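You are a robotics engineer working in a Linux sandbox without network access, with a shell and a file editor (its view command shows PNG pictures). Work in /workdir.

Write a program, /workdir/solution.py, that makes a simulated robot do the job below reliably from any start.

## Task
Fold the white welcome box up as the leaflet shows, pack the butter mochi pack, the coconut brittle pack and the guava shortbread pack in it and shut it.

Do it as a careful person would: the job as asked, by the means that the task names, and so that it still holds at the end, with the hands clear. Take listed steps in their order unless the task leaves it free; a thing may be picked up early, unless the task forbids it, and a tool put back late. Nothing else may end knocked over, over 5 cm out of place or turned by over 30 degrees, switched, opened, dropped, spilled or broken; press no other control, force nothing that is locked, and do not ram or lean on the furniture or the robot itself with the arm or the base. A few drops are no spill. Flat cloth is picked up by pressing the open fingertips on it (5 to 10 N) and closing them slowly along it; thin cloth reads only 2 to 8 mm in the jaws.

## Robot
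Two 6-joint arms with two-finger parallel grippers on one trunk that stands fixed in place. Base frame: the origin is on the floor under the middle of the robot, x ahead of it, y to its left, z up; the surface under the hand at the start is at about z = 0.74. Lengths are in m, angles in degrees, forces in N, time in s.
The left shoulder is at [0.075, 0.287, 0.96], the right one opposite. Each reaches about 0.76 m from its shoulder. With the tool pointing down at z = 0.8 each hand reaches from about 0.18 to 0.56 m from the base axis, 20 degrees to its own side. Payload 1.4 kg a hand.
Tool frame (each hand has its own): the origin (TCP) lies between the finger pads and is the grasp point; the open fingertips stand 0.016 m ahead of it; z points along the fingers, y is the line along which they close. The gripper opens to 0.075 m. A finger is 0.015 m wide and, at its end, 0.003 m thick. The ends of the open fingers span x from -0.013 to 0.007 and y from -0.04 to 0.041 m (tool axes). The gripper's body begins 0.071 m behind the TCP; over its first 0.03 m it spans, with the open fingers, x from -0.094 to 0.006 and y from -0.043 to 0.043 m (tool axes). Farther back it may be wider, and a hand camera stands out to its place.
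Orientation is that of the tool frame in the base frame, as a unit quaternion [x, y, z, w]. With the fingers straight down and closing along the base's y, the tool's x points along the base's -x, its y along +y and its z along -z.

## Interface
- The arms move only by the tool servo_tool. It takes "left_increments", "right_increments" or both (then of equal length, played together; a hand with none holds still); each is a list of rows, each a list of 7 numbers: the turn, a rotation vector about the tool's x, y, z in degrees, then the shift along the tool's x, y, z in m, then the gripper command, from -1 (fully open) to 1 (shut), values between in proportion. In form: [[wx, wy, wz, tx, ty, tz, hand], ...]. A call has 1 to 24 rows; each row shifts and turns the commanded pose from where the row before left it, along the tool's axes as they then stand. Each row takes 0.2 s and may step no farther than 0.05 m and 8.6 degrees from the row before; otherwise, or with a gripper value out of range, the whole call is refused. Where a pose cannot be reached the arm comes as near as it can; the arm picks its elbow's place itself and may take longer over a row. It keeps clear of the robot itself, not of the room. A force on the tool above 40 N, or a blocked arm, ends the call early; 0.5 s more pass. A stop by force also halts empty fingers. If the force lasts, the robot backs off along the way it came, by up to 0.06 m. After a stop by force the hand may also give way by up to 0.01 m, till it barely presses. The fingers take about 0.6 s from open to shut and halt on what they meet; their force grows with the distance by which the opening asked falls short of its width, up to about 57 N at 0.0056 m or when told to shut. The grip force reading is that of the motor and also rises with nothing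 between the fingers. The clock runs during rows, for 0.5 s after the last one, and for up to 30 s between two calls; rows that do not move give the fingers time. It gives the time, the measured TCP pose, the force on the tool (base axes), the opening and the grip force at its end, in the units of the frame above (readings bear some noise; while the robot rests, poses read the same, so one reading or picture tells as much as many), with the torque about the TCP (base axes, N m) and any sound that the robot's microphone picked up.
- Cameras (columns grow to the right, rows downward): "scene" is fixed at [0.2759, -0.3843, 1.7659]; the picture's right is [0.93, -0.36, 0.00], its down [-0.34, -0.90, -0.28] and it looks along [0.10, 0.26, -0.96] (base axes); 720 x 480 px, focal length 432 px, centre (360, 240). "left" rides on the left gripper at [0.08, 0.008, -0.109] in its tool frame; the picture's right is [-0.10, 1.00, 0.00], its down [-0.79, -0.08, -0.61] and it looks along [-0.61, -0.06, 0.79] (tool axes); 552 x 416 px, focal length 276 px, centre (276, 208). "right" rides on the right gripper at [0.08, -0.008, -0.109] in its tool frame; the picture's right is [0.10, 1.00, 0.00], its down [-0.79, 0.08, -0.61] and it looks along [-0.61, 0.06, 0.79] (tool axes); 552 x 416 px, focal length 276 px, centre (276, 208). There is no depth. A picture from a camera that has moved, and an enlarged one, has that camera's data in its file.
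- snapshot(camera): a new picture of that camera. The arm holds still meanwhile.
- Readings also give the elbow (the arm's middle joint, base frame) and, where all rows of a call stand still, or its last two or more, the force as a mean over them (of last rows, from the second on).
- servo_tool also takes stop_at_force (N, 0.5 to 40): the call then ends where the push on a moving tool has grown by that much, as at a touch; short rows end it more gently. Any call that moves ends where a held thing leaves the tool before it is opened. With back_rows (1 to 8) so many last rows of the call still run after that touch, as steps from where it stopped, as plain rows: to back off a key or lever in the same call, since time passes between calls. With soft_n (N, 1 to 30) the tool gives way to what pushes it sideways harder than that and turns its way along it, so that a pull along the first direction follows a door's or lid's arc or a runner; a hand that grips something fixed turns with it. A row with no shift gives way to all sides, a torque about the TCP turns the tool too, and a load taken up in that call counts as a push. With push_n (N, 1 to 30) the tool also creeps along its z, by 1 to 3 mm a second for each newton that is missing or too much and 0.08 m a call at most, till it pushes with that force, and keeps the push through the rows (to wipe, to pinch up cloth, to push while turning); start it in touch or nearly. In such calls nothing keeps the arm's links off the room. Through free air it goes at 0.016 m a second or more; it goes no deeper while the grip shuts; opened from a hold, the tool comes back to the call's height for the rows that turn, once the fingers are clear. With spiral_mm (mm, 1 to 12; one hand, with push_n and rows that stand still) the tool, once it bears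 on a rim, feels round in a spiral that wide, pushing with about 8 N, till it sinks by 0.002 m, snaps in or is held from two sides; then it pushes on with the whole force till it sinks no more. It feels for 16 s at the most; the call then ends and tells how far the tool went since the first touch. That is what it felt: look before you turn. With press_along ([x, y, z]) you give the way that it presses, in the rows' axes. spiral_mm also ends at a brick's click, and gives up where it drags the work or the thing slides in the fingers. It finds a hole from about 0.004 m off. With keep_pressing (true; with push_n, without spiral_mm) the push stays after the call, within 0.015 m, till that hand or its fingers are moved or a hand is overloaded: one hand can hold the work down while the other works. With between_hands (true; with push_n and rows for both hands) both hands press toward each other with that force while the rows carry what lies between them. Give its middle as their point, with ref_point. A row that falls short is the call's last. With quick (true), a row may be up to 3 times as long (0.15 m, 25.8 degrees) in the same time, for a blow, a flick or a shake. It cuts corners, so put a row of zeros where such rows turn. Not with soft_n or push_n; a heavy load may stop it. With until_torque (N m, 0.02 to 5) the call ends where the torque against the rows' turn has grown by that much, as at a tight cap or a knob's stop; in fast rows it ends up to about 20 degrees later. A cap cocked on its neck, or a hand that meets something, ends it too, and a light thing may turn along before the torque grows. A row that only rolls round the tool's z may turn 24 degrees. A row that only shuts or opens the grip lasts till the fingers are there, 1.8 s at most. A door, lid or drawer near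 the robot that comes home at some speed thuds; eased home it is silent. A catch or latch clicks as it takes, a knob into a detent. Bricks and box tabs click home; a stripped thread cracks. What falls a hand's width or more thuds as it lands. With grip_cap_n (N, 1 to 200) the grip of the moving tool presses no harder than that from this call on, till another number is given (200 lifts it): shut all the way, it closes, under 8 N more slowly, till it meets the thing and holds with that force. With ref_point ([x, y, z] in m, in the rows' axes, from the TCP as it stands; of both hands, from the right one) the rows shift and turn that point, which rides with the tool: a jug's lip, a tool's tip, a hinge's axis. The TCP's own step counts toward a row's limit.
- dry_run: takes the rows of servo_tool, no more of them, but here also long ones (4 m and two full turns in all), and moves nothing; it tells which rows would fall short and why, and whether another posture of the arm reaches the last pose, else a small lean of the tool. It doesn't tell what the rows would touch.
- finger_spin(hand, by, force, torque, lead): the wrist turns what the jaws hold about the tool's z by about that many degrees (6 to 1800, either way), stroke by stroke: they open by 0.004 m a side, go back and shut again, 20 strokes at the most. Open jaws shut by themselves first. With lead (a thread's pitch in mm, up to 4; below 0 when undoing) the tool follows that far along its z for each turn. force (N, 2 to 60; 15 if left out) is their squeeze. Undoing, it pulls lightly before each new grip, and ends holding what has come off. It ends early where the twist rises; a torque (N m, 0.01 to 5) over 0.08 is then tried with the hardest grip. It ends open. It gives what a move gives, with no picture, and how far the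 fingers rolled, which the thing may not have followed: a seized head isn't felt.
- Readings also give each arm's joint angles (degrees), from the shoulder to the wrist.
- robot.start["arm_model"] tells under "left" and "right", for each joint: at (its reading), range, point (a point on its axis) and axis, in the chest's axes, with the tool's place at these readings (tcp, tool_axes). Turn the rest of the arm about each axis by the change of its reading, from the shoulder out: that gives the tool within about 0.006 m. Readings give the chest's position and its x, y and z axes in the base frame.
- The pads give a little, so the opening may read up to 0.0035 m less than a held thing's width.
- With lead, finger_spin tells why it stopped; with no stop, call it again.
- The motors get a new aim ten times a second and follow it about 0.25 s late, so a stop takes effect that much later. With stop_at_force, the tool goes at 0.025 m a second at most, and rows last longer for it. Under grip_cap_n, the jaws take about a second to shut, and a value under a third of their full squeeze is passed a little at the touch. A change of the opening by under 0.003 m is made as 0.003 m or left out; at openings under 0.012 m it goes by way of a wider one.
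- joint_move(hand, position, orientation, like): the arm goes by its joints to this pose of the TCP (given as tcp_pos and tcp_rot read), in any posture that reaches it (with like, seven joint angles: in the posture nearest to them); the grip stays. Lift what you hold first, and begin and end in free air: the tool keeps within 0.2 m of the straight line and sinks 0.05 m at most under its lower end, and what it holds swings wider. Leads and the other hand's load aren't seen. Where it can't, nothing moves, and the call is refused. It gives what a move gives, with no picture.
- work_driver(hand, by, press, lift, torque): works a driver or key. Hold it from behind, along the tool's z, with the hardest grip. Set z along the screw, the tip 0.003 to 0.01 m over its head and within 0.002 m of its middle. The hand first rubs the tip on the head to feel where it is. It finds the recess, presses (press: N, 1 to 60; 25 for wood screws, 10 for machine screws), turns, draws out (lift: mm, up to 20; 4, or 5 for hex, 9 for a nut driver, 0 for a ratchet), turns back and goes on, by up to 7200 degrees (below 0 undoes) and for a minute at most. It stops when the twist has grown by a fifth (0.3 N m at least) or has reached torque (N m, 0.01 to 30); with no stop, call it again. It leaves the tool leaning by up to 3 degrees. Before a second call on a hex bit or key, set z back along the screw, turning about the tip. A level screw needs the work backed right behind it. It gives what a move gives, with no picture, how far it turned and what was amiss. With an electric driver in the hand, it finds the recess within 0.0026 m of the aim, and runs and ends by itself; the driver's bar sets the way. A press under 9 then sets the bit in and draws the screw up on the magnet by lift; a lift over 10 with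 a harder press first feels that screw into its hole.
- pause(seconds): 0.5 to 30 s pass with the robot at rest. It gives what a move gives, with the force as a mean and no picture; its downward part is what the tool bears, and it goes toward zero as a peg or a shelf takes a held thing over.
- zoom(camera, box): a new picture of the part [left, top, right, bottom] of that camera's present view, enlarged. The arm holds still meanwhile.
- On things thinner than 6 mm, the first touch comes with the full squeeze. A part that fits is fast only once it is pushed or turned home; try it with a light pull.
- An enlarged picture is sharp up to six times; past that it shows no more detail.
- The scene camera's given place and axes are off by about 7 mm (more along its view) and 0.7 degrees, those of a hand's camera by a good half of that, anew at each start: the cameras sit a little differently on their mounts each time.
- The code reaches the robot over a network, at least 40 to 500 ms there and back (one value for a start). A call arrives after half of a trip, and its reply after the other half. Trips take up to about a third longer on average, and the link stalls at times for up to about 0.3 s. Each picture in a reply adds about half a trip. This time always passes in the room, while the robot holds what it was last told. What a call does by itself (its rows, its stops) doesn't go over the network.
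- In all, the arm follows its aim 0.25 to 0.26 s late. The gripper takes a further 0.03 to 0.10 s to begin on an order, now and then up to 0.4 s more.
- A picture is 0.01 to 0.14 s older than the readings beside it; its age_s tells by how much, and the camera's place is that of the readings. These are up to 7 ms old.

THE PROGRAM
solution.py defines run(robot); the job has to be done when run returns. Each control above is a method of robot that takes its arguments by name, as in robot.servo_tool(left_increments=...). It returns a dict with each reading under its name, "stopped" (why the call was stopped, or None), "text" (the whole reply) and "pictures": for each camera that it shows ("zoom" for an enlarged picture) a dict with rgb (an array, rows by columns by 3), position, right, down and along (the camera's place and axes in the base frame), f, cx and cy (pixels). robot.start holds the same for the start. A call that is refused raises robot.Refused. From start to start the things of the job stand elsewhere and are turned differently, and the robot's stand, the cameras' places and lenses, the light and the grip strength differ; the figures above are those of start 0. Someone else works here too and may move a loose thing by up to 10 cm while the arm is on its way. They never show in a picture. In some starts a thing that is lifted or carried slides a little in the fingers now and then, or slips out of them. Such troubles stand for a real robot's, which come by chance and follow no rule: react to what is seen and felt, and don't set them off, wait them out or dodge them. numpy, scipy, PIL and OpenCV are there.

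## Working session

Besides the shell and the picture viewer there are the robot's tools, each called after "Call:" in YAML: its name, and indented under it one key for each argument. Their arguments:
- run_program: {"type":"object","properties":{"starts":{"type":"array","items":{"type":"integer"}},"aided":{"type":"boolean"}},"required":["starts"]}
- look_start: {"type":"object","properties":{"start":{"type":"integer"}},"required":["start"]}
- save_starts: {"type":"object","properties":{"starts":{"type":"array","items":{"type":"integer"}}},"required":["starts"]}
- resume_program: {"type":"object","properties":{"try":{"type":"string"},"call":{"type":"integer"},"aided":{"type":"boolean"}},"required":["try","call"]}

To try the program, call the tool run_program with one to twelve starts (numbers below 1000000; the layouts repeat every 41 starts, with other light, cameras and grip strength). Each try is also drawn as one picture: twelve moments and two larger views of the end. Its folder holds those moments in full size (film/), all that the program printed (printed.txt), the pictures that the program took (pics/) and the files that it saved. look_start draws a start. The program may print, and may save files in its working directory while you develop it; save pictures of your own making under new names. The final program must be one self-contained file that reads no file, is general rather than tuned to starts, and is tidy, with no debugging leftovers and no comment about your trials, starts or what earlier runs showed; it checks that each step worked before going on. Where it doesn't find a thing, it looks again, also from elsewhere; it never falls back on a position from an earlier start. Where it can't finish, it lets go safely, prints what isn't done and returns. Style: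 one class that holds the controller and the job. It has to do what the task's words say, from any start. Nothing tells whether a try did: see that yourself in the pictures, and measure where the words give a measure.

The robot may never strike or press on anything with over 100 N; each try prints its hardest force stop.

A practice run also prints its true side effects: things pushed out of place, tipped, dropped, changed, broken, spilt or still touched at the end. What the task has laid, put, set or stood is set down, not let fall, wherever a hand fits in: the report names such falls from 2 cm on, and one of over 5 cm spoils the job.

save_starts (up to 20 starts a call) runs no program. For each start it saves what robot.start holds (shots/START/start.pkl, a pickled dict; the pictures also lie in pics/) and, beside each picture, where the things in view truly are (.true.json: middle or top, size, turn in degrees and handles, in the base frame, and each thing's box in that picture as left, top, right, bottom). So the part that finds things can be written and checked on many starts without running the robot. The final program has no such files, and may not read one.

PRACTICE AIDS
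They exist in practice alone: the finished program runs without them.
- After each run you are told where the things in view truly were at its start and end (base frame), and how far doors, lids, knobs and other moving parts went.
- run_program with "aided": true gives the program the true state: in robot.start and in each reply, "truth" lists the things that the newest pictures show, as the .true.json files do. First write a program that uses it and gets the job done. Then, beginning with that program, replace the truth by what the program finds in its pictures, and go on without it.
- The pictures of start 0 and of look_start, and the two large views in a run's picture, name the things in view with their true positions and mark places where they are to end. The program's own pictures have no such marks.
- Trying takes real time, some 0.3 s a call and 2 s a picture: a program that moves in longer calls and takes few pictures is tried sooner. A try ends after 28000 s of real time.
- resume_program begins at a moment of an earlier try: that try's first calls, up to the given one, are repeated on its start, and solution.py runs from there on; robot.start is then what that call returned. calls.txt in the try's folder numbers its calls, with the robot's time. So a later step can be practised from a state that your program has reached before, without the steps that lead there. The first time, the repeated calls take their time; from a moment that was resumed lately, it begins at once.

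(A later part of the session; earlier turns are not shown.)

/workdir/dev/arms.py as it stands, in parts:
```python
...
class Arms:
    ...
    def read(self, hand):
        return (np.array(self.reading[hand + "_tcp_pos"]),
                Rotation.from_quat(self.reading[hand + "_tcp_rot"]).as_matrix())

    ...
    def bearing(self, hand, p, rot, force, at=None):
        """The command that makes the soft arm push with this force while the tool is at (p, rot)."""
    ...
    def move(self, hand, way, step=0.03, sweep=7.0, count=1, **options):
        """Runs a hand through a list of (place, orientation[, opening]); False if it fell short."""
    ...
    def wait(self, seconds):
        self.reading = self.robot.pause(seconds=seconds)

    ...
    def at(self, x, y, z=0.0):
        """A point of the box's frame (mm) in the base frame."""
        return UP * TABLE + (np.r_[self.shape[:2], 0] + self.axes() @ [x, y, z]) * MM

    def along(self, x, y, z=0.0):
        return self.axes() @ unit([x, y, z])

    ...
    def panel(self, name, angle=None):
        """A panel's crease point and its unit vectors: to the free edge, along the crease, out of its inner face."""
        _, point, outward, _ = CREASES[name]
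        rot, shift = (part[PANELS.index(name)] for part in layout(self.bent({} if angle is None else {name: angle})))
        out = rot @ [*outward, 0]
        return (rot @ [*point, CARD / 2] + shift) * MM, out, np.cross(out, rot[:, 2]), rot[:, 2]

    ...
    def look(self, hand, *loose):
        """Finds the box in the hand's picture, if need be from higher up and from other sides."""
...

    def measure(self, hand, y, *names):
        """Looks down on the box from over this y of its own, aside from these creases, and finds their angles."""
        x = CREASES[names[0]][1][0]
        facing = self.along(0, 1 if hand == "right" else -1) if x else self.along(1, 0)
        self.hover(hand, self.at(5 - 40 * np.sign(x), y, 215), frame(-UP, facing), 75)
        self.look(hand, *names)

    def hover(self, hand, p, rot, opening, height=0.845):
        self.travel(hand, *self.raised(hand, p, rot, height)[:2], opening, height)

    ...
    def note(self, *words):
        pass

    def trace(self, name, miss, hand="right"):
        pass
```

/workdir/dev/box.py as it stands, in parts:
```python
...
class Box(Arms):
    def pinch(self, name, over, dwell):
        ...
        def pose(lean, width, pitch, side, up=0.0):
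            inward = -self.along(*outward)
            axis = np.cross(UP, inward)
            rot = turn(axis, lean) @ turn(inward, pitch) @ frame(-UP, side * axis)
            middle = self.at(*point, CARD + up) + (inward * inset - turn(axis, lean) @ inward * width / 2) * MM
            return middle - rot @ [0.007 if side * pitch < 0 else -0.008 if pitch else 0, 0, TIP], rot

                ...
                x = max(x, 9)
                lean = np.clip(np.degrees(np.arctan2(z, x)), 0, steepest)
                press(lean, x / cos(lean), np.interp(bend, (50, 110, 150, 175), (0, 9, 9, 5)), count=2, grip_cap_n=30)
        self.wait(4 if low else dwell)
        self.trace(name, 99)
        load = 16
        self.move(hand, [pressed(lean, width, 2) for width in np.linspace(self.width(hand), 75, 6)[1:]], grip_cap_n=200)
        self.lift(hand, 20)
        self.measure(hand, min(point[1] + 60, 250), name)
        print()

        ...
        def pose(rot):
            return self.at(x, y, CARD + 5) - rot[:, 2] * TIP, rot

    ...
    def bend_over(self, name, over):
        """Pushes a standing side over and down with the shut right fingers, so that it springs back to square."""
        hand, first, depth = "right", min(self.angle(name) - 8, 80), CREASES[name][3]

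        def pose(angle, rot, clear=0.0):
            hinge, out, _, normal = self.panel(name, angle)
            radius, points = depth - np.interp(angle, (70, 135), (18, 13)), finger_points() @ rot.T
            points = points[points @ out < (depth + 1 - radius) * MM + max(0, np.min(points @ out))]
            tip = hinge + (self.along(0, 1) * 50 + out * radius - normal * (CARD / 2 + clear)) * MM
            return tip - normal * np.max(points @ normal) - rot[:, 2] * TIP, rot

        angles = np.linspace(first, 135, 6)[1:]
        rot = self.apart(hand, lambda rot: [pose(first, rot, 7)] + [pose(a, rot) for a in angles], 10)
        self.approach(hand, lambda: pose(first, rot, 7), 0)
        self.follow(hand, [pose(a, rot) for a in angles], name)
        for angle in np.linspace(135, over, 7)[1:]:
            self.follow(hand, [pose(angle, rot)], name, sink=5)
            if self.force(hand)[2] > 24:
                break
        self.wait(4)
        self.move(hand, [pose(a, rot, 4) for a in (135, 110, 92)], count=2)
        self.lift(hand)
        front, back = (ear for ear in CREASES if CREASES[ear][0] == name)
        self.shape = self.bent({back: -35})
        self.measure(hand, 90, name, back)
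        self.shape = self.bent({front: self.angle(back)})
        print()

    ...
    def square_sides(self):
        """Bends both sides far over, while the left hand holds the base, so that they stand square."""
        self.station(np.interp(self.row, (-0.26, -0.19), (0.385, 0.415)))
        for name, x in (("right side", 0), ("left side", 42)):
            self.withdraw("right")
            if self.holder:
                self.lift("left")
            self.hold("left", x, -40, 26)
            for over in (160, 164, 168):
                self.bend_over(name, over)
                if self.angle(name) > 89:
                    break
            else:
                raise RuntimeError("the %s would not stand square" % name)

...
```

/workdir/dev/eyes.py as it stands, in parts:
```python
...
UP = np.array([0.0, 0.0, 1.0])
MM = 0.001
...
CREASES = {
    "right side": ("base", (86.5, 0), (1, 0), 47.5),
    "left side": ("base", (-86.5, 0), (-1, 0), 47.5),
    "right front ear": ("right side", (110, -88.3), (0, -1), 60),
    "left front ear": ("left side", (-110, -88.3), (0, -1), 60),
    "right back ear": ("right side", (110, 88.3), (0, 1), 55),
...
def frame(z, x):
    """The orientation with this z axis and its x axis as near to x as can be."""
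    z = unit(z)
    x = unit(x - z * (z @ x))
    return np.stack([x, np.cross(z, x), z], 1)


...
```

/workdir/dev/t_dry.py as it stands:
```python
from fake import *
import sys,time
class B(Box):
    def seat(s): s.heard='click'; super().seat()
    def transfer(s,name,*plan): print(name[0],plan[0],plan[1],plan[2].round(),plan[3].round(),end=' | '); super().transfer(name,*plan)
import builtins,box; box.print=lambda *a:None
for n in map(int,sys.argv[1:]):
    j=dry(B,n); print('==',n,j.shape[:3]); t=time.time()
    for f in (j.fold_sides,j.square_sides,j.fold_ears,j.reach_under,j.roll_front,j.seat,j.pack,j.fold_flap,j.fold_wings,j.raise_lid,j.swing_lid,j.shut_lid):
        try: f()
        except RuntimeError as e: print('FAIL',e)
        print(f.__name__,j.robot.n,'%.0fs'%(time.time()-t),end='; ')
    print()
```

Call:
run_program:
  starts: [5,6,2,0,9]
  aided: true

```text
start 5: the program ran to its end; ended at 537 s after 380 calls; force stops 0; side effects: wb box is still touched; picture: runs/086_start5/film.png
truly, at the start (base frame, m): white welcome box middle [0.519, -0.19, 0.741], turned 170.0 degrees; butter mochi pack middle [0.431, 0.134, 0.751], turned 91.0 degrees; white welcome box inside top [0.519, -0.191, 0.743], turned 170.0 degrees; coconut brittle pack middle [0.577, 0.183, 0.749], turned -99.0 degrees; guava shortbread pack middle [0.583, 0.083, 0.75], turned -98.0 degrees; white welcome box right side middle [0.41, -0.171, 0.741], turned to 0.0 degrees (shut 90.0, open 0.0); white welcome box right front ear middle [0.43, -0.056, 0.741], turned to -0.0 degrees (shut 90.0, open 0.0); white welcome box inner wall middle [0.547, -0.022, 0.741], turned to 0.0 degrees (shut 90.0, open 0.0); white welcome box right back ear middle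 [0.391, -0.285, 0.741], turned to 0.0 degrees (shut 90.0, open 0.0); white welcome box wall top middle [0.543, -0.049, 0.741], turned to -0.0 degrees (shut 90.0, open 0.0); white welcome box front wall middle [0.538, -0.076, 0.741], turned to -0.0 degrees (shut 90.0, open 0.0); white welcome box back wall middle [0.5, -0.304, 0.741], turned to -0.0 degrees (shut 90.0, open 0.0); white welcome box right lid wing middle [0.382, -0.399, 0.741], turned to 0.0 degrees (shut 90.0, open 0.0); white welcome box left front ear middle [0.648, -0.092, 0.741], turned to -0.0 degrees (shut 90.0, open 0.0)
truly, at the end (base frame, m): white welcome box middle [0.421, -0.19, 0.741], turned 179.0 degrees; butter mochi pack middle [0.431, 0.134, 0.751], turned 91.0 degrees; white welcome box inside top [0.421, -0.192, 0.743], turned 179.0 degrees; coconut brittle pack middle [0.577, 0.183, 0.749], turned -99.0 degrees; guava shortbread pack middle [0.583, 0.083, 0.75], turned -98.0 degrees; white welcome box front wall middle [0.422, -0.074, 0.742], turned to 0.0 degrees (shut 90.0, open 0.0); white welcome box right side middle [0.329, -0.189, 0.765], turned to 78.1 degrees (shut 90.0, open 0.0); white welcome box wall top middle [0.423, -0.047, 0.742], turned to -0.0 degrees (shut 90.0, open 0.0); white welcome box left side middle [0.514, -0.191, 0.765], turned to 73.4 degrees (shut 90.0, open 0.0); white welcome box right front ear middle [0.33, -0.071, 0.765], turned to -0.9 degrees (shut 90.0, open 0.0); white welcome box left front ear middle [0.516, -0.074, 0.765], turned to 0.1 degrees (shut 90.0, open 0.0); white welcome box inner wall middle [0.423, -0.02, 0.742], turned to -0.0 degrees (shut 90.0, open 0.0); white welcome box back wall middle [0.419, -0.306, 0.741], turned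 to 0.0 degrees (shut 90.0, open 0.0); white welcome box right back ear middle [0.327, -0.304, 0.765], turned to -0.9 degrees (shut 90.0, open 0.0); white welcome box left back ear middle [0.512, -0.306, 0.764], turned to 0.1 degrees (shut 90.0, open 0.0); white welcome box lid middle [0.418, -0.416, 0.741], turned to -0.0 degrees (shut 90.0, open 0.0)
truly, parts that move: white welcome box right side turns from 90 (shut) to 0 (open) degrees: 0 at the start, 0 to 139.4 on the way, 78.1 at the end; white welcome box right front ear turns from 90 (shut) to 0 (open) degrees: -0 at the start, -10.3 to 0.1 on the way, -0.9 at the end; white welcome box inner wall turns from 90 (shut) to 0 (open) degrees: 0 at the start, 0 to 0 on the way, -0 at the end; white welcome box right back ear turns from 90 (shut) to 0 (open) degrees: 0 at the start, -10.3 to 0.1 on the way, -0.9 at the end; white welcome box wall top turns from 90 (shut) to 0 (open) degrees: -0 at the start, -0 to -0 on the way, -0 at the end; white welcome box front wall turns from 90 (shut) to 0 (open) degrees: -0 at the start, -0 to 0.3 on the way, 0 at the end; white welcome box back wall turns from 90 (shut) to 0 (open) degrees: -0 at the start, -0.1 to 0.2 on the way, 0 at the end; white welcome box right lid wing turns from 90 (shut) to 0 (open) degrees: 0 at the start, 0 to 0.1 on the way, 0.1 at the end
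find_blank@4 calibrate@39 fold_sides@274 FAIL the right side would not stand square
 [380] t537 [0.421, -0.19] 179.0  ls=73 rs=78

start 6: the program ran to its end; ended at 559 s after 372 calls; force stops 0; side effects: wb box is still touched; picture: runs/086_start6/film.png
truly, at the start (base frame, m): white welcome box middle [0.404, -0.141, 0.741], turned 162.0 degrees; butter mochi pack middle [0.291, 0.138, 0.751], turned -169.0 degrees; white welcome box inside top [0.403, -0.143, 0.743], turned 162.0 degrees; coconut brittle pack middle [0.516, 0.181, 0.749], turned 11.0 degrees; guava shortbread pack middle [0.406, 0.194, 0.75], turned 109.0 degrees; white welcome box right side middle [0.298, -0.108, 0.741], turned to 0.0 degrees (shut 90.0, open 0.0); white welcome box right back ear middle [0.263, -0.217, 0.741], turned to 0.0 degrees (shut 90.0, open 0.0); white welcome box right front ear middle [0.334, 0.004, 0.741], turned to -0.0 degrees (shut 90.0, open 0.0); white welcome box back wall middle [0.368, -0.252, 0.741], turned to -0.0 degrees (shut 90.0, open 0.0); white welcome box front wall middle [0.439, -0.031, 0.741], turned to -0.0 degrees (shut 90.0, open 0.0); white welcome box inner wall middle [0.455, 0.021, 0.741], turned to 0.0 degrees (shut 90.0, open 0.0); white welcome box wall top middle [0.447, -0.005, 0.741], turned to -0.0 degrees (shut 90.0, open 0.0); white welcome box left side middle [0.509, -0.175, 0.741], turned to 0.0 degrees (shut 90.0, open 0.0); white welcome box right lid wing middle [0.238, -0.329, 0.741], turned to 0.0 degrees (shut 90.0, open 0.0); white welcome box left back ear middle [0.474, -0.285, 0.741], turned to 0.0 degrees (shut 90.0, open 0.0); white welcome box lid middle [0.335, -0.357, 0.741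], turned to 0.0 degrees (shut 90.0, open 0.0)
truly, at the end (base frame, m): white welcome box middle [0.415, -0.142, 0.741], turned 180.0 degrees; butter mochi pack middle [0.291, 0.138, 0.751], turned -169.0 degrees; white welcome box inside top [0.415, -0.144, 0.743], turned 180.0 degrees; coconut brittle pack middle [0.516, 0.181, 0.749], turned 11.0 degrees; guava shortbread pack middle [0.406, 0.194, 0.75], turned 109.0 degrees; white welcome box front wall middle [0.416, -0.027, 0.742], turned to 0.1 degrees (shut 90.0, open 0.0); white welcome box wall top middle [0.416, 0.001, 0.742], turned to -0.0 degrees (shut 90.0, open 0.0); white welcome box right side middle [0.325, -0.142, 0.766], turned to 83.2 degrees (shut 90.0, open 0.0); white welcome box left side middle [0.508, -0.143, 0.765], turned to 73.2 degrees (shut 90.0, open 0.0); white welcome box left front ear middle [0.509, -0.026, 0.765], turned to 0.0 degrees (shut 90.0, open 0.0); white welcome box right front ear middle [0.326, -0.024, 0.765], turned to -0.9 degrees (shut 90.0, open 0.0); white welcome box inner wall middle [0.416, 0.028, 0.742], turned to -0.0 degrees (shut 90.0, open 0.0); white welcome box back wall middle [0.414, -0.258, 0.741], turned to 0.0 degrees (shut 90.0, open 0.0); white welcome box left back ear middle [0.507, -0.258, 0.764], turned to 0.1 degrees (shut 90.0, open 0.0); white welcome box right back ear middle [0.324, -0.257, 0.765], turned to -0.9 degrees (shut 90.0, open 0.0); white welcome box lid middle [0.413, -0.369, 0.741], turned to -0.0 degrees (shut 90.0, open 0.0)
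truly, parts that move: white welcome box right side turns from 90 (shut) to 0 (open) degrees: 0 at the start, 0 to 139.7 on the way, 83.2 at the end; white welcome box right back ear turns from 90 (shut) to 0 (open) degrees: 0 at the start, -10.8 to 0 on the way, -0.9 at the end; white welcome box right front ear turns from 90 (shut) to 0 (open) degrees: -0 at the start, -10.8 to -0 on the way, -0.9 at the end; white welcome box back wall turns from 90 (shut) to 0 (open) degrees: -0 at the start, -0.1 to 0.1 on the way, 0 at the end; white welcome box front wall turns from 90 (shut) to 0 (open) degrees: -0 at the start, -0 to 0.2 on the way, 0.1 at the end; white welcome box inner wall turns from 90 (shut) to 0 (open) degrees: 0 at the start, 0 to 0 on the way, -0 at the end; white welcome box wall top turns from 90 (shut) to 0 (open) degrees: -0 at the start, -0 to -0 on the way, -0 at the end; white welcome box left side turns from 90 (shut) to 0 (open) degrees: 0 at the start, 0 to 128 on the way, 73.2 at the end
find_blank@4 calibrate@40 fold_sides@266 FAIL the right side would not stand square
 [372] t558 [0.415, -0.142] 180.0  ls=73 rs=83

start 2: the program ran to its end; ended at 732 s after 407 calls; force stops 1, the hardest at 40 N; side effects: wb box is still touched; picture: runs/086_start2/film.png
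truly, at the start (base frame, m): white welcome box middle [0.478, -0.1, 0.741], turned 169.0 degrees; butter mochi pack middle [0.445, 0.218, 0.751], turned -91.0 degrees; white welcome box inside top [0.478, -0.102, 0.743], turned 169.0 degrees; coconut brittle pack middle [0.611, 0.229, 0.749], turned -109.0 degrees; guava shortbread pack middle [0.529, 0.146, 0.75], turned -87.0 degrees; white welcome box right side middle [0.369, -0.078, 0.741], turned to 0.0 degrees (shut 90.0, open 0.0); white welcome box right back ear middle [0.347, -0.191, 0.741], turned to 0.0 degrees (shut 90.0, open 0.0); white welcome box right front ear middle [0.392, 0.037, 0.741], turned to -0.0 degrees (shut 90.0, open 0.0); white welcome box back wall middle [0.455, -0.213, 0.741], turned to -0.0 degrees (shut 90.0, open 0.0); white welcome box front wall middle [0.501, 0.014, 0.741], turned to -0.0 degrees (shut 90.0, open 0.0); white welcome box right lid wing middle [0.334, -0.305, 0.741], turned to 0.0 degrees (shut 90.0, open 0.0); white welcome box wall top middle [0.506, 0.041, 0.741], turned to -0.0 degrees (shut 90.0, open 0.0); white welcome box inner wall middle [0.511, 0.067, 0.741], turned to 0.0 degrees (shut 90.0, open 0.0); white welcome box lid middle [0.434, -0.322, 0.741], turned to 0.0 degrees (shut 90.0, open 0.0); white welcome box left side middle [0.587, -0.121, 0.741], turned to 0.0 degrees (shut 90.0, open 0.0); white welcome box left back ear middle [0.564, -0.234, 0.741], turned to 0.0 degrees (shut 90.0, open 0.0)
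truly, at the end (base frame, m): white welcome box middle [0.41, -0.101, 0.741], turned -179.0 degrees; butter mochi pack middle [0.445, 0.218, 0.751], turned -91.0 degrees; white welcome box inside top [0.41, -0.102, 0.743], turned -179.0 degrees; coconut brittle pack middle [0.611, 0.229, 0.749], turned -109.0 degrees; guava shortbread pack middle [0.529, 0.146, 0.75], turned -87.0 degrees; white welcome box front wall middle [0.409, 0.015, 0.742], turned to 0.0 degrees (shut 90.0, open 0.0); white welcome box wall top middle [0.408, 0.042, 0.742], turned to -0.0 degrees (shut 90.0, open 0.0); white welcome box left side middle [0.503, -0.1, 0.765], turned to 75.9 degrees (shut 90.0, open 0.0); white welcome box right side middle [0.317, -0.102, 0.765], turned to 73.0 degrees (shut 90.0, open 0.0); white welcome box left front ear middle [0.501, 0.018, 0.765], turned to -0.0 degrees (shut 90.0, open 0.0); white welcome box right front ear middle [0.315, 0.015, 0.764], turned to -0.9 degrees (shut 90.0, open 0.0); white welcome box inner wall middle [0.408, 0.069, 0.742], turned to -0.0 degrees (shut 90.0, open 0.0); white welcome box back wall middle [0.412, -0.217, 0.741], turned to 0.0 degrees (shut 90.0, open 0.0); white welcome box left back ear middle [0.504, -0.215, 0.765], turned to 0.0 degrees (shut 90.0, open 0.0); white welcome box right back ear middle [0.318, -0.217, 0.764], turned to -1.0 degrees (shut 90.0, open 0.0); white welcome box lid middle [0.413, -0.327, 0.741], turned to -0.0 degrees (shut 90.0, open 0.0)
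truly, parts that move: white welcome box right side turns from 90 (shut) to 0 (open) degrees: 0 at the start, 0 to 139.1 on the way, 73 at the end; white welcome box right back ear turns from 90 (shut) to 0 (open) degrees: 0 at the start, -9.6 to 0 on the way, -1 at the end; white welcome box right front ear turns from 90 (shut) to 0 (open) degrees: -0 at the start, -9.6 to -0 on the way, -0.9 at the end; white welcome box back wall turns from 90 (shut) to 0 (open) degrees: -0 at the start, -0.2 to 0.2 on the way, 0 at the end; white welcome box front wall turns from 90 (shut) to 0 (open) degrees: -0 at the start, -0 to 0.2 on the way, 0 at the end; white welcome box right lid wing turns from 90 (shut) to 0 (open) degrees: 0 at the start, 0 to 0 on the way, 0 at the end; white welcome box wall top turns from 90 (shut) to 0 (open) degrees: -0 at the start, -0 to -0 on the way, -0 at the end; white welcome box inner wall turns from 90 (shut) to 0 (open) degrees: 0 at the start, 0 to 0 on the way, -0 at the end
find_blank@4 calibrate@41 fold_sides@307 FAIL the right side would not stand square
 [407] t730 [0.41, -0.101] -179.0  ls=76 rs=73

start 0: the program ran to its end; ended at 640 s after 377 calls; force stops 0; side effects: wb box is still touched; picture: runs/086_start0/film.png
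truly, at the start (base frame, m): white welcome box middle [0.503, -0.211, 0.741], turned 170.0 degrees; butter mochi pack middle [0.438, 0.161, 0.751], turned 90.0 degrees; white welcome box inside top [0.503, -0.213, 0.743], turned 170.0 degrees; coconut brittle pack middle [0.566, 0.03, 0.749], turned -109.0 degrees; guava shortbread pack middle [0.418, 0.014, 0.75], turned 0.0 degrees; white welcome box right side middle [0.394, -0.192, 0.741], turned to 0.0 degrees (shut 90.0, open 0.0); white welcome box right back ear middle [0.374, -0.306, 0.741], turned to 0.0 degrees (shut 90.0, open 0.0); white welcome box right front ear middle [0.414, -0.076, 0.741], turned to -0.0 degrees (shut 90.0, open 0.0); white welcome box back wall middle [0.483, -0.325, 0.741], turned to -0.0 degrees (shut 90.0, open 0.0); white welcome box right lid wing middle [0.364, -0.42, 0.741], turned to 0.0 degrees (shut 90.0, open 0.0); white welcome box front wall middle [0.523, -0.097, 0.741], turned to -0.0 degrees (shut 90.0, open 0.0); white welcome box wall top middle [0.527, -0.07, 0.741], turned to -0.0 degrees (shut 90.0, open 0.0); white welcome box inner wall middle [0.532, -0.043, 0.741], turned to 0.0 degrees (shut 90.0, open 0.0); white welcome box lid middle [0.464, -0.434, 0.741], turned to 0.0 degrees (shut 90.0, open 0.0); white welcome box left side middle [0.612, -0.23, 0.741], turned to 0.0 degrees (shut 90.0, open 0.0); white welcome box left back ear middle [0.592, -0.343, 0.741], turned to 0.0 degrees (shut 90.0, open 0.0)
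truly, at the end (base frame, m): white welcome box middle [0.404, -0.229, 0.741], turned -178.0 degrees; butter mochi pack middle [0.438, 0.161, 0.751], turned 90.0 degrees; white welcome box inside top [0.404, -0.231, 0.743], turned -178.0 degrees; coconut brittle pack middle [0.566, 0.03, 0.749], turned -109.0 degrees; guava shortbread pack middle [0.377, 0.028, 0.75], turned -40.0 degrees; white welcome box front wall middle [0.399, -0.113, 0.741], turned to 0.0 degrees (shut 90.0, open 0.0); white welcome box wall top middle [0.398, -0.086, 0.742], turned to 0.1 degrees (shut 90.0, open 0.0); white welcome box left side middle [0.496, -0.225, 0.765], turned to 76.3 degrees (shut 90.0, open 0.0); white welcome box right side middle [0.312, -0.233, 0.765], turned to 75.1 degrees (shut 90.0, open 0.0); white welcome box left front ear middle [0.491, -0.108, 0.765], turned to 0.0 degrees (shut 90.0, open 0.0); white welcome box right front ear middle [0.306, -0.116, 0.765], turned to -0.9 degrees (shut 90.0, open 0.0); white welcome box inner wall middle [0.397, -0.059, 0.742], turned to 0.0 degrees (shut 90.0, open 0.0); white welcome box back wall middle [0.409, -0.344, 0.741], turned to 0.0 degrees (shut 90.0, open 0.0); white welcome box left back ear middle [0.501, -0.34, 0.765], turned to 0.1 degrees (shut 90.0, open 0.0); white welcome box right back ear middle [0.316, -0.348, 0.765], turned to -0.9 degrees (shut 90.0, open 0.0); white welcome box lid middle [0.414, -0.455, 0.741], turned to -0.0 degrees (shut 90.0, open 0.0)
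truly, parts that move: white welcome box right side turns from 90 (shut) to 0 (open) degrees: 0 at the start, 0 to 139.1 on the way, 75.1 at the end; white welcome box right back ear turns from 90 (shut) to 0 (open) degrees: 0 at the start, -9.5 to 0.1 on the way, -0.9 at the end; white welcome box right front ear turns from 90 (shut) to 0 (open) degrees: -0 at the start, -9.5 to 0.1 on the way, -0.9 at the end; white welcome box back wall turns from 90 (shut) to 0 (open) degrees: -0 at the start, -0.2 to 0.1 on the way, 0 at the end; white welcome box right lid wing turns from 90 (shut) to 0 (open) degrees: 0 at the start, 0 to 0 on the way, 0 at the end; white welcome box front wall turns from 90 (shut) to 0 (open) degrees: -0 at the start, -0 to 0.3 on the way, 0 at the end; white welcome box wall top turns from 90 (shut) to 0 (open) degrees: -0 at the start, -0 to 0.1 on the way, 0.1 at the end; white welcome box inner wall turns from 90 (shut) to 0 (open) degrees: 0 at the start, 0 to 0.1 on the way, 0 at the end
find_blank@4 calibrate@40 fold_sides@293 FAIL the right side would not stand square
 [377] t639 [0.404, -0.229] -178.0  ls=76 rs=75

start 9: the program ran to its end; ended at 631 s after 434 calls; force stops 1, the hardest at 40 N; side effects: wb box is still touched; picture: runs/086_start9/film.png
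truly, at the start (base frame, m): white welcome box middle [0.467, -0.248, 0.741], turned 146.0 degrees; butter mochi pack middle [0.394, 0.123, 0.751], turned -70.0 degrees; white welcome box inside top [0.466, -0.249, 0.743], turned 146.0 degrees; coconut brittle pack middle [0.563, 0.129, 0.749], turned -93.0 degrees; guava shortbread pack middle [0.549, 0.024, 0.75], turned -109.0 degrees; white welcome box right side middle [0.375, -0.186, 0.741], turned to 0.0 degrees (shut 90.0, open 0.0); white welcome box right back ear middle [0.311, -0.283, 0.741], turned to 0.0 degrees (shut 90.0, open 0.0); white welcome box right front ear middle [0.44, -0.089, 0.741], turned to -0.0 degrees (shut 90.0, open 0.0); white welcome box back wall middle [0.403, -0.344, 0.741], turned to -0.0 degrees (shut 90.0, open 0.0); white welcome box front wall middle [0.531, -0.151, 0.741], turned to -0.0 degrees (shut 90.0, open 0.0); white welcome box right lid wing middle [0.256, -0.383, 0.741], turned to 0.0 degrees (shut 90.0, open 0.0); white welcome box wall top middle [0.546, -0.128, 0.741], turned to -0.0 degrees (shut 90.0, open 0.0); white welcome box inner wall middle [0.561, -0.106, 0.741], turned to 0.0 degrees (shut 90.0, open 0.0); white welcome box lid middle [0.342, -0.436, 0.741], turned to 0.0 degrees (shut 90.0, open 0.0); white welcome box left side middle [0.559, -0.309, 0.741], turned to 0.0 degrees (shut 90.0, open 0.0); white welcome box left back ear middle [0.495, -0.405, 0.741], turned to 0.0 degrees (shut 90.0, open 0.0)
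truly, at the end (base frame, m): white welcome box middle [0.384, -0.254, 0.741], turned -180.0 degrees; butter mochi pack middle [0.394, 0.123, 0.751], turned -70.0 degrees; white welcome box inside top [0.384, -0.255, 0.743], turned -180.0 degrees; coconut brittle pack middle [0.563, 0.129, 0.749], turned -93.0 degrees; guava shortbread pack middle [0.549, 0.024, 0.75], turned -109.0 degrees; white welcome box front wall middle [0.383, -0.138, 0.742], turned to 0.1 degrees (shut 90.0, open 0.0); white welcome box wall top middle [0.383, -0.11, 0.742], turned to -0.1 degrees (shut 90.0, open 0.0); white welcome box right side middle [0.295, -0.254, 0.765], turned to 83.0 degrees (shut 90.0, open 0.0); white welcome box left side middle [0.478, -0.253, 0.764], turned to 72.0 degrees (shut 90.0, open 0.0); white welcome box right front ear middle [0.294, -0.137, 0.765], turned to -0.4 degrees (shut 90.0, open 0.0); white welcome box left front ear middle [0.477, -0.136, 0.764], turned to -0.2 degrees (shut 90.0, open 0.0); white welcome box inner wall middle [0.383, -0.084, 0.742], turned to -0.0 degrees (shut 90.0, open 0.0); white welcome box back wall middle [0.385, -0.369, 0.741], turned to 0.0 degrees (shut 90.0, open 0.0); white welcome box right back ear middle [0.295, -0.369, 0.765], turned to -0.4 degrees (shut 90.0, open 0.0); white welcome box left back ear middle [0.479, -0.368, 0.764], turned to 0.6 degrees (shut 90.0, open 0.0); white welcome box lid middle [0.386, -0.48, 0.741], turned to -0.0 degrees (shut 90.0, open 0.0)
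truly, parts that move: white welcome box right side turns from 90 (shut) to 0 (open) degrees: 0 at the start, 0 to 139.4 on the way, 83 at the end; white welcome box right back ear turns from 90 (shut) to 0 (open) degrees: 0 at the start, -10.1 to 0 on the way, -0.4 at the end; white welcome box right front ear turns from 90 (shut) to 0 (open) degrees: -0 at the start, -10.2 to -0 on the way, -0.4 at the end; white welcome box back wall turns from 90 (shut) to 0 (open) degrees: -0 at the start, -0.1 to 2.8 on the way, 0 at the end; white welcome box front wall turns from 90 (shut) to 0 (open) degrees: -0 at the start, -0.3 to 0.4 on the way, 0.1 at the end; white welcome box right lid wing turns from 90 (shut) to 0 (open) degrees: 0 at the start, 0 to 0.1 on the way, 0.1 at the end; white welcome box wall top turns from 90 (shut) to 0 (open) degrees: -0 at the start, -0.1 to -0 on the way, -0.1 at the end; white welcome box inner wall turns from 90 (shut) to 0 (open) degrees: 0 at the start, 0 to 0 on the way, -0 at the end
find_blank@4 calibrate@37 fold_sides@349 FAIL the right side would not stand square
 [434] t630 [0.384, -0.254] -180.0  ls=72 rs=83
```

```bash
cd /workdir/dev; for s in 5 2; do echo "#### $s"; sed -n '/== fold_sides/,$p' ../runs/086_start$s/log.txt | cut -c1-420; done; grep -h -B0 -o '.\{200\}>>[0-9]* [^r].*' ../runs/086_start[29]/log.txt | cut -c1-330 | head -5; grep -n '>>' ../runs/086_start[29]/log.txt | grep -o '>>.*' | head
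```

```text
#### 5
== fold_sides [274] t398 [0.381, -0.191] -180.0  ls=74 rs=69
  Lr 0.83 (-5,1,1.0);1/2/0/0/<39,2,-2>  Lr 0.86 (-4,-1,0.6) rs=70-1;  Ll 0.86 (-5,1,0.1);3/0/0/1/0:70/w0/F28 1/1/1/3/77 d2 F-2; 84 d3 F1; 101 d2 F0; 114 d4 F1; 127 d4 F0; 132 d2 F4; 135 d3 F4; 135 d5 F4; 136 d10 F6; 137 d12 F9; 138 d15 F8;   Lr 0.82 (-4,-0,0.6) rs=78-1 rbe=-1-1;
1/0/1/1/81 d1 F1; 91 d2 F1; 103 d3 F1; 118 d3 F0; 127 d3 F2; 134 d1 F4; 135 d4 F4; 136 d8 F5; 136 d11 F7; 138 d15 F7; 139 d18 F9;   Lr 0.81 (-4,0,0.8) rs=80-1 rbe=-1-1;
1/0/1/1/81 d2 F0; 93 d2 F2; 104 d3 F2; 117 d3 F1; 127 d4 F1; 135 d2 F3; 135 d5 F4; 136 d9 F5; 137 d13 F7; 138 d17 F7; 139 d20 F9;   Lr 0.81 (-5,-0,0.9) rs=78-1 rbe=-1+1;
FAIL the right side would not stand square
#### 2
== fold_sides [307] t558 [0.388, -0.103] -179.0  ls=76 rs=68
  Lr 0.83 (3,-1,-0.5);2/1/1/1/<21,3,-1>  Lr 0.84 (3,-3,0.5) rs=68-2;  Ll 0.82 (2,-4,0.1);0/0/1/0/0:68/w0/F25 2/0/0/ >>346 right : row 2 (row 2: the arm would meet the robot's body; short by 0.008 m and 0.0 degrees)
1/68 d2 F-0; 80 d4 F2; 97 d4 F2; 110 d4 F0; 125 d4 F1; 130 d2 F1; 133 d3 F2; 135 d4 F5; 135 d7 F5; 136 d10 F6; 137 d14 F8;   Lr 0.80 (2,-4,0.4) rs=72-0 rbe=-1-1;
1/0/1/0/75 d3 F-2; 87 d2 F1; 100 d3 F2; 114 d3 F1; 126 d3 F1; 133 d1 F3; 135 d3 F5; 136 d6 F6; 136 d9 F6; 137 d15 F7; 138 d18 F9;   Lr 0.79 (2,-3,-0.4) rs=77-1 rbe=-1-1;
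1/1/0/1/78 d1 F1; 90 d2 F1; 101 d3 F2; 115 d3 F1; 126 d3 F1; 134 d1 F3; 135 d4 F4; 136 d8 F6; 136 d12 F7; 138 d16 F7; 139 d20 F8;   Lr 0.80 (3,-4,-0.3) rs=73-1 rbe=-1-1;
FAIL the right side would not stand square
>>248 stopped in row 11 (right hand): the force on the tool passed its limit at 40 N 
>>346 right : row 2 (row 2: the arm would meet the robot's body; short by 0.008 m and 0.0 degrees)
>>292 stopped in row 9 (right hand): the force on the tool passed its limit at 40 N 
```

```bash
cd /workdir/dev; grep -h -A1 '>>248\|>>292' ../runs/086_start[29]/log.txt | cut -c1-700; grep -c 'side (' ../runs/08[56]_start*/log.txt | tr '\n' ' '; echo; grep -h 'side (' ../runs/086_start[29]/log.txt | sed 's/.*\(right side\|left side\)/\1/' | cut -c1-330
```

```text
  Lr 0.83 (3,-4,-0.2);0/1/0/1/   left side (0, 1) ease 4.3 up -0.6; 0:17/w75/F25 0:17/w75/F25 0:17/w75/F25 0:17/w66/F25 0:19/w65/F25 0:19/w65/F24  >>248 stopped in row 11 (right hand): the force on the tool passed its limit at 40 N 
99:35/w37/F0<-17,-3,1> <-6,-1,0>  Lr 0.81 (2,-2,-0.0) ls=35-23;
--
  Lr 0.88 (3,6,0.7);1/1/0/0/<26,2,-1>  Lr 0.82 (3,3,0.8) rs=71-2;  Lr 0.87 (4,4,1.0);0/1/1/1/   left side (0, 1) ease 4.3 up -0.1; 0:14/w75/F25 0:14/w75/F25 0:14/w75/F25 0:14/w67/F26 0:15/w66/F24  >>292 stopped in row 9 (right hand): the force on the tool passed its limit at 40 N 
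99:34/w40/F-1<-19,-1,1> <-5,-1,1>  Lr 0.80 (3,3,0.5) ls=34-4;
../runs/085_start0/log.txt:8 ../runs/085_start18/log.txt:7 ../runs/085_start2/log.txt:7 ../runs/085_start5/log.txt:7 ../runs/085_start6/log.txt:7 ../runs/085_start9/log.txt:8 ../runs/086_start0/log.txt:7 ../runs/086_start2/log.txt:7 ../runs/086_start5/log.txt:7 ../runs/086_start6/log.txt:7 ../runs/086_start9/log.txt:8 
right side (0, -1) ease 4.5 up 0.9; -3:0/w61/F18 -3:0/w61/F22 -3:0/w61/F25 -3:0/w52/F22 -3:1/w51/F24 99:35/w44/F22<2,0,0>   Lr 0.80 (3,-3,-0.2) rs=13+5;
right side (0, -1) ease 4.0 up 0.7; 0:13/w75/F19 0:13/w75/F21 0:13/w75/F22 0:13/w66/F22 0:14/w63/F23 0:14/w63/F25 99:50/w46/F22<7,-1,-1>   Lr 0.80 (3,-3,0.2) rs=26-4;
right side (12, -1) ease 4.0 up 0.6; 0:26/w75/F20 0:26/w75/F20 0:26/w75/F22 0:26/w66/F22 0:27/w60/F24 0:28/w60/F26 99:83/w41/F23   Lr 0.81 (3,-4,0.2) rs=46-36;
right side (12, -1) ease 4.0 up 0.2; 0:46/w75/F19 0:46/w75/F20 0:46/w75/F22 0:46/w66/F24 0:46/w57/F22 0:48/w48/F26 0:59/w40/F25 0:69/w32/F26 0:80/w23/F24 99:119/w15/F25   Lr 0.77 (3,-5,0.3) rs=68-2;
left side (0, 1) ease 4.1 up -0.4; -3:0/w60/F24 -3:0/w60/F24 -3:0/w60/F24 -3:0/w55/F25<2,0,0> -3:1/w55/F25 99:17/w41/F19<-3,0,0>   Lr 0.80 (2,-4,-0.2) ls=17+3;
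left side (0, 1) ease 4.3 up -0.6; 0:17/w75/F25 0:17/w75/F25 0:17/w75/F25 0:17/w66/F25 0:19/w65/F25 0:19/w65/F24  >>248 stopped in row 11 (right hand): the force on the tool passed its limit at 40 N 
left side (0, 1) ease 4.3 up -2.2; 0:35/w74/F31 0:35/w74/F29 0:35/w74/F30 0:40/w66/F30 0:54/w57/F28 0:64/w49/F27 0:76/w39/F27 0:85/w32/F26 0:90/w30/F27 99:131/w22/F20<-3,-1,0> <-4,-2,1>  Lr 0.76 (1,-2,-0.5) ls=76-2;
right side (0, -1) ease 4.6 up 2.4; -3:0/w60/F20 -3:0/w60/F21 -3:0/w60/F23 -3:0/w51/F23<-2,1,0> -3:0/w49/F25 -3:0/w49/F26 99:12/w37/F18<2,-1,0>   Lr 0.83 (4,2,0.4) rs=12+2;
right side (0, -1) ease 4.5 up 1.0; 0:12/w75/F19 0:12/w75/F22 0:12/w75/F23 0:12/w66/F22 0:13/w64/F25 0:14/w64/F26 99:48/w46/F19<7,-5,-1>   Lr 0.85 (3,3,0.7) rs=25-1;
right side (0, -1) ease 4.5 up 0.7; 0:25/w75/F17 0:25/w75/F22 0:25/w75/F23 0:25/w66/F24 0:26/w63/F25 0:27/w63/F26 99:77/w43/F21   Lr 0.83 (4,3,0.5) rs=42-28;
right side (0, -1) ease 4.5 up 0.8; 0:42/w75/F18 0:42/w75/F21 0:42/w75/F23 0:42/w66/F23 0:42/w57/F24 0:50/w49/F25 0:63/w39/F24 0:73/w31/F25 0:84/w22/F26 99:124/w15/F25   Lr 0.81 (3,4,0.8) rs=71-1;
left side (0, -1) ease 4.2 up -0.2; -3:0/w60/F24 -3:0/w60/F23 -3:0/w60/F25 -3:0/w52/F26 -3:1/w51/F24 -3:1/w51/F24 99:13/w39/F18<-6,1,0>   Lr 0.80 (4,2,0.6) ls=13+33;
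left side (0, 1) ease 4.4 up 0.2; 0:12/w75/F24 0:12/w75/F25 0:12/w75/F25 13:33/w63/F23<-3,0,0> 22:14/w57/F17<-4,0,0> 30:14/w52/F15<-2,0,0> 39:14/w48/F16<-2,0,1> 44:14/w38/F20<-4,-1,0> 44:14/w25/F20 44:14/w13/F22 44:14/w13/F25 99:14/w13/F25<-2,0,0> <-2,-3,0>  Lr 0.82 (3,3,0.5) ls=14+2;
left side (0, 1) ease 4.3 up -0.1; 0:14/w75/F25 0:14/w75/F25 0:14/w75/F25 0:14/w67/F26 0:15/w66/F24  >>292 stopped in row 9 (right hand): the force on the tool passed its limit at 40 N 
left side (0, 1) ease 4.3 up -1.6; 0:34/w75/F30 0:34/w75/F29 0:34/w75/F29 0:34/w65/F27 0:47/w56/F27 0:59/w49/F28 0:71/w39/F26 0:80/w32/F27 0:89/w26/F27 99:126/w22/F18<-7,-1,1> <-3,0,0>  Lr 0.81 (2,2,0.8) ls=72+0;
```

```bash
cd /workdir/dev; python - <<'E'
s=open('arms.py').read()
old=s[s.index("    def measure("):s.index("    def hover(")]
s=s.replace(old,'''    def measure(self, hand, y, *names, upright=True):
        """Looks down on the box from over this y of its own, and finds the angles of these creases.

        Panels that stand along its sides are looked at from across the box, so as not to see them edge-on."""
        x = CREASES[names[0]][1][0]
        if x and upright:
            self.hover(hand, self.at(5 - 40 * np.sign(x), y, 215), frame(-UP, self.along(0, 1 if hand == "right" else -1)), 75)
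        else:
            self.hover(hand, self.at(np.clip(x, -20, 65), y, 215), frame(-UP, self.along(1, 0)), 75)
        self.look(hand, *names)

''')
open('arms.py','w').write(s)
s=open('box.py').read()
s=s.replace("self.measure(hand, min(point[1] + 60, 250), name)","self.measure(hand, min(point[1] + 60 * (not low), 250), name, upright=not low)")
s=s.replace("(18, 13)","(18, 12)")
old=s[s.index("        for angle in np.linspace(135, over, 7)[1:]:"):s.index("        self.wait(4)\n        self.move(hand, [pose(a, rot, 4) for a in (135")]
s=s.replace(old,'''        lead = 0.0
        for angle, push in np.linspace((135, 6), (over, 22), 8)[1:]:
            _, out, _, normal = self.panel(name, angle)
            p, lateral = pose(angle, rot)[0], min(push + 2, 18)
            self.move(hand, [self.bearing(hand, p + out * lead, rot, normal * [lateral, lateral, push])], count=2)
            lead = np.clip(lead + 0.5 * (p - self.pose(hand)[0]) @ out, -8 * MM, 8 * MM)
            self.trace(name, angle)
            self.note("%.0f" % (lead / MM))
''')
s=s.replace("for over in (160, 164, 168):","for over in (157, 162, 166):")
open('box.py','w').write(s)
E
timeout 280 python t_dry.py 6 2>&1 | cut -c1-200 | head -4
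```

```text
== 6 [ 404. -141.  162.]
fold_sides 124 1s; square_sides 194 2s; fold_ears 275 3s; reach_under 296 3s; roll_front 329 3s; seat 341 3s; b right [0, 0, 0] [291. 138. -79.] [ 433. -106. -180.] | c left [0, 0, 0] [516. 181. 101.]
```

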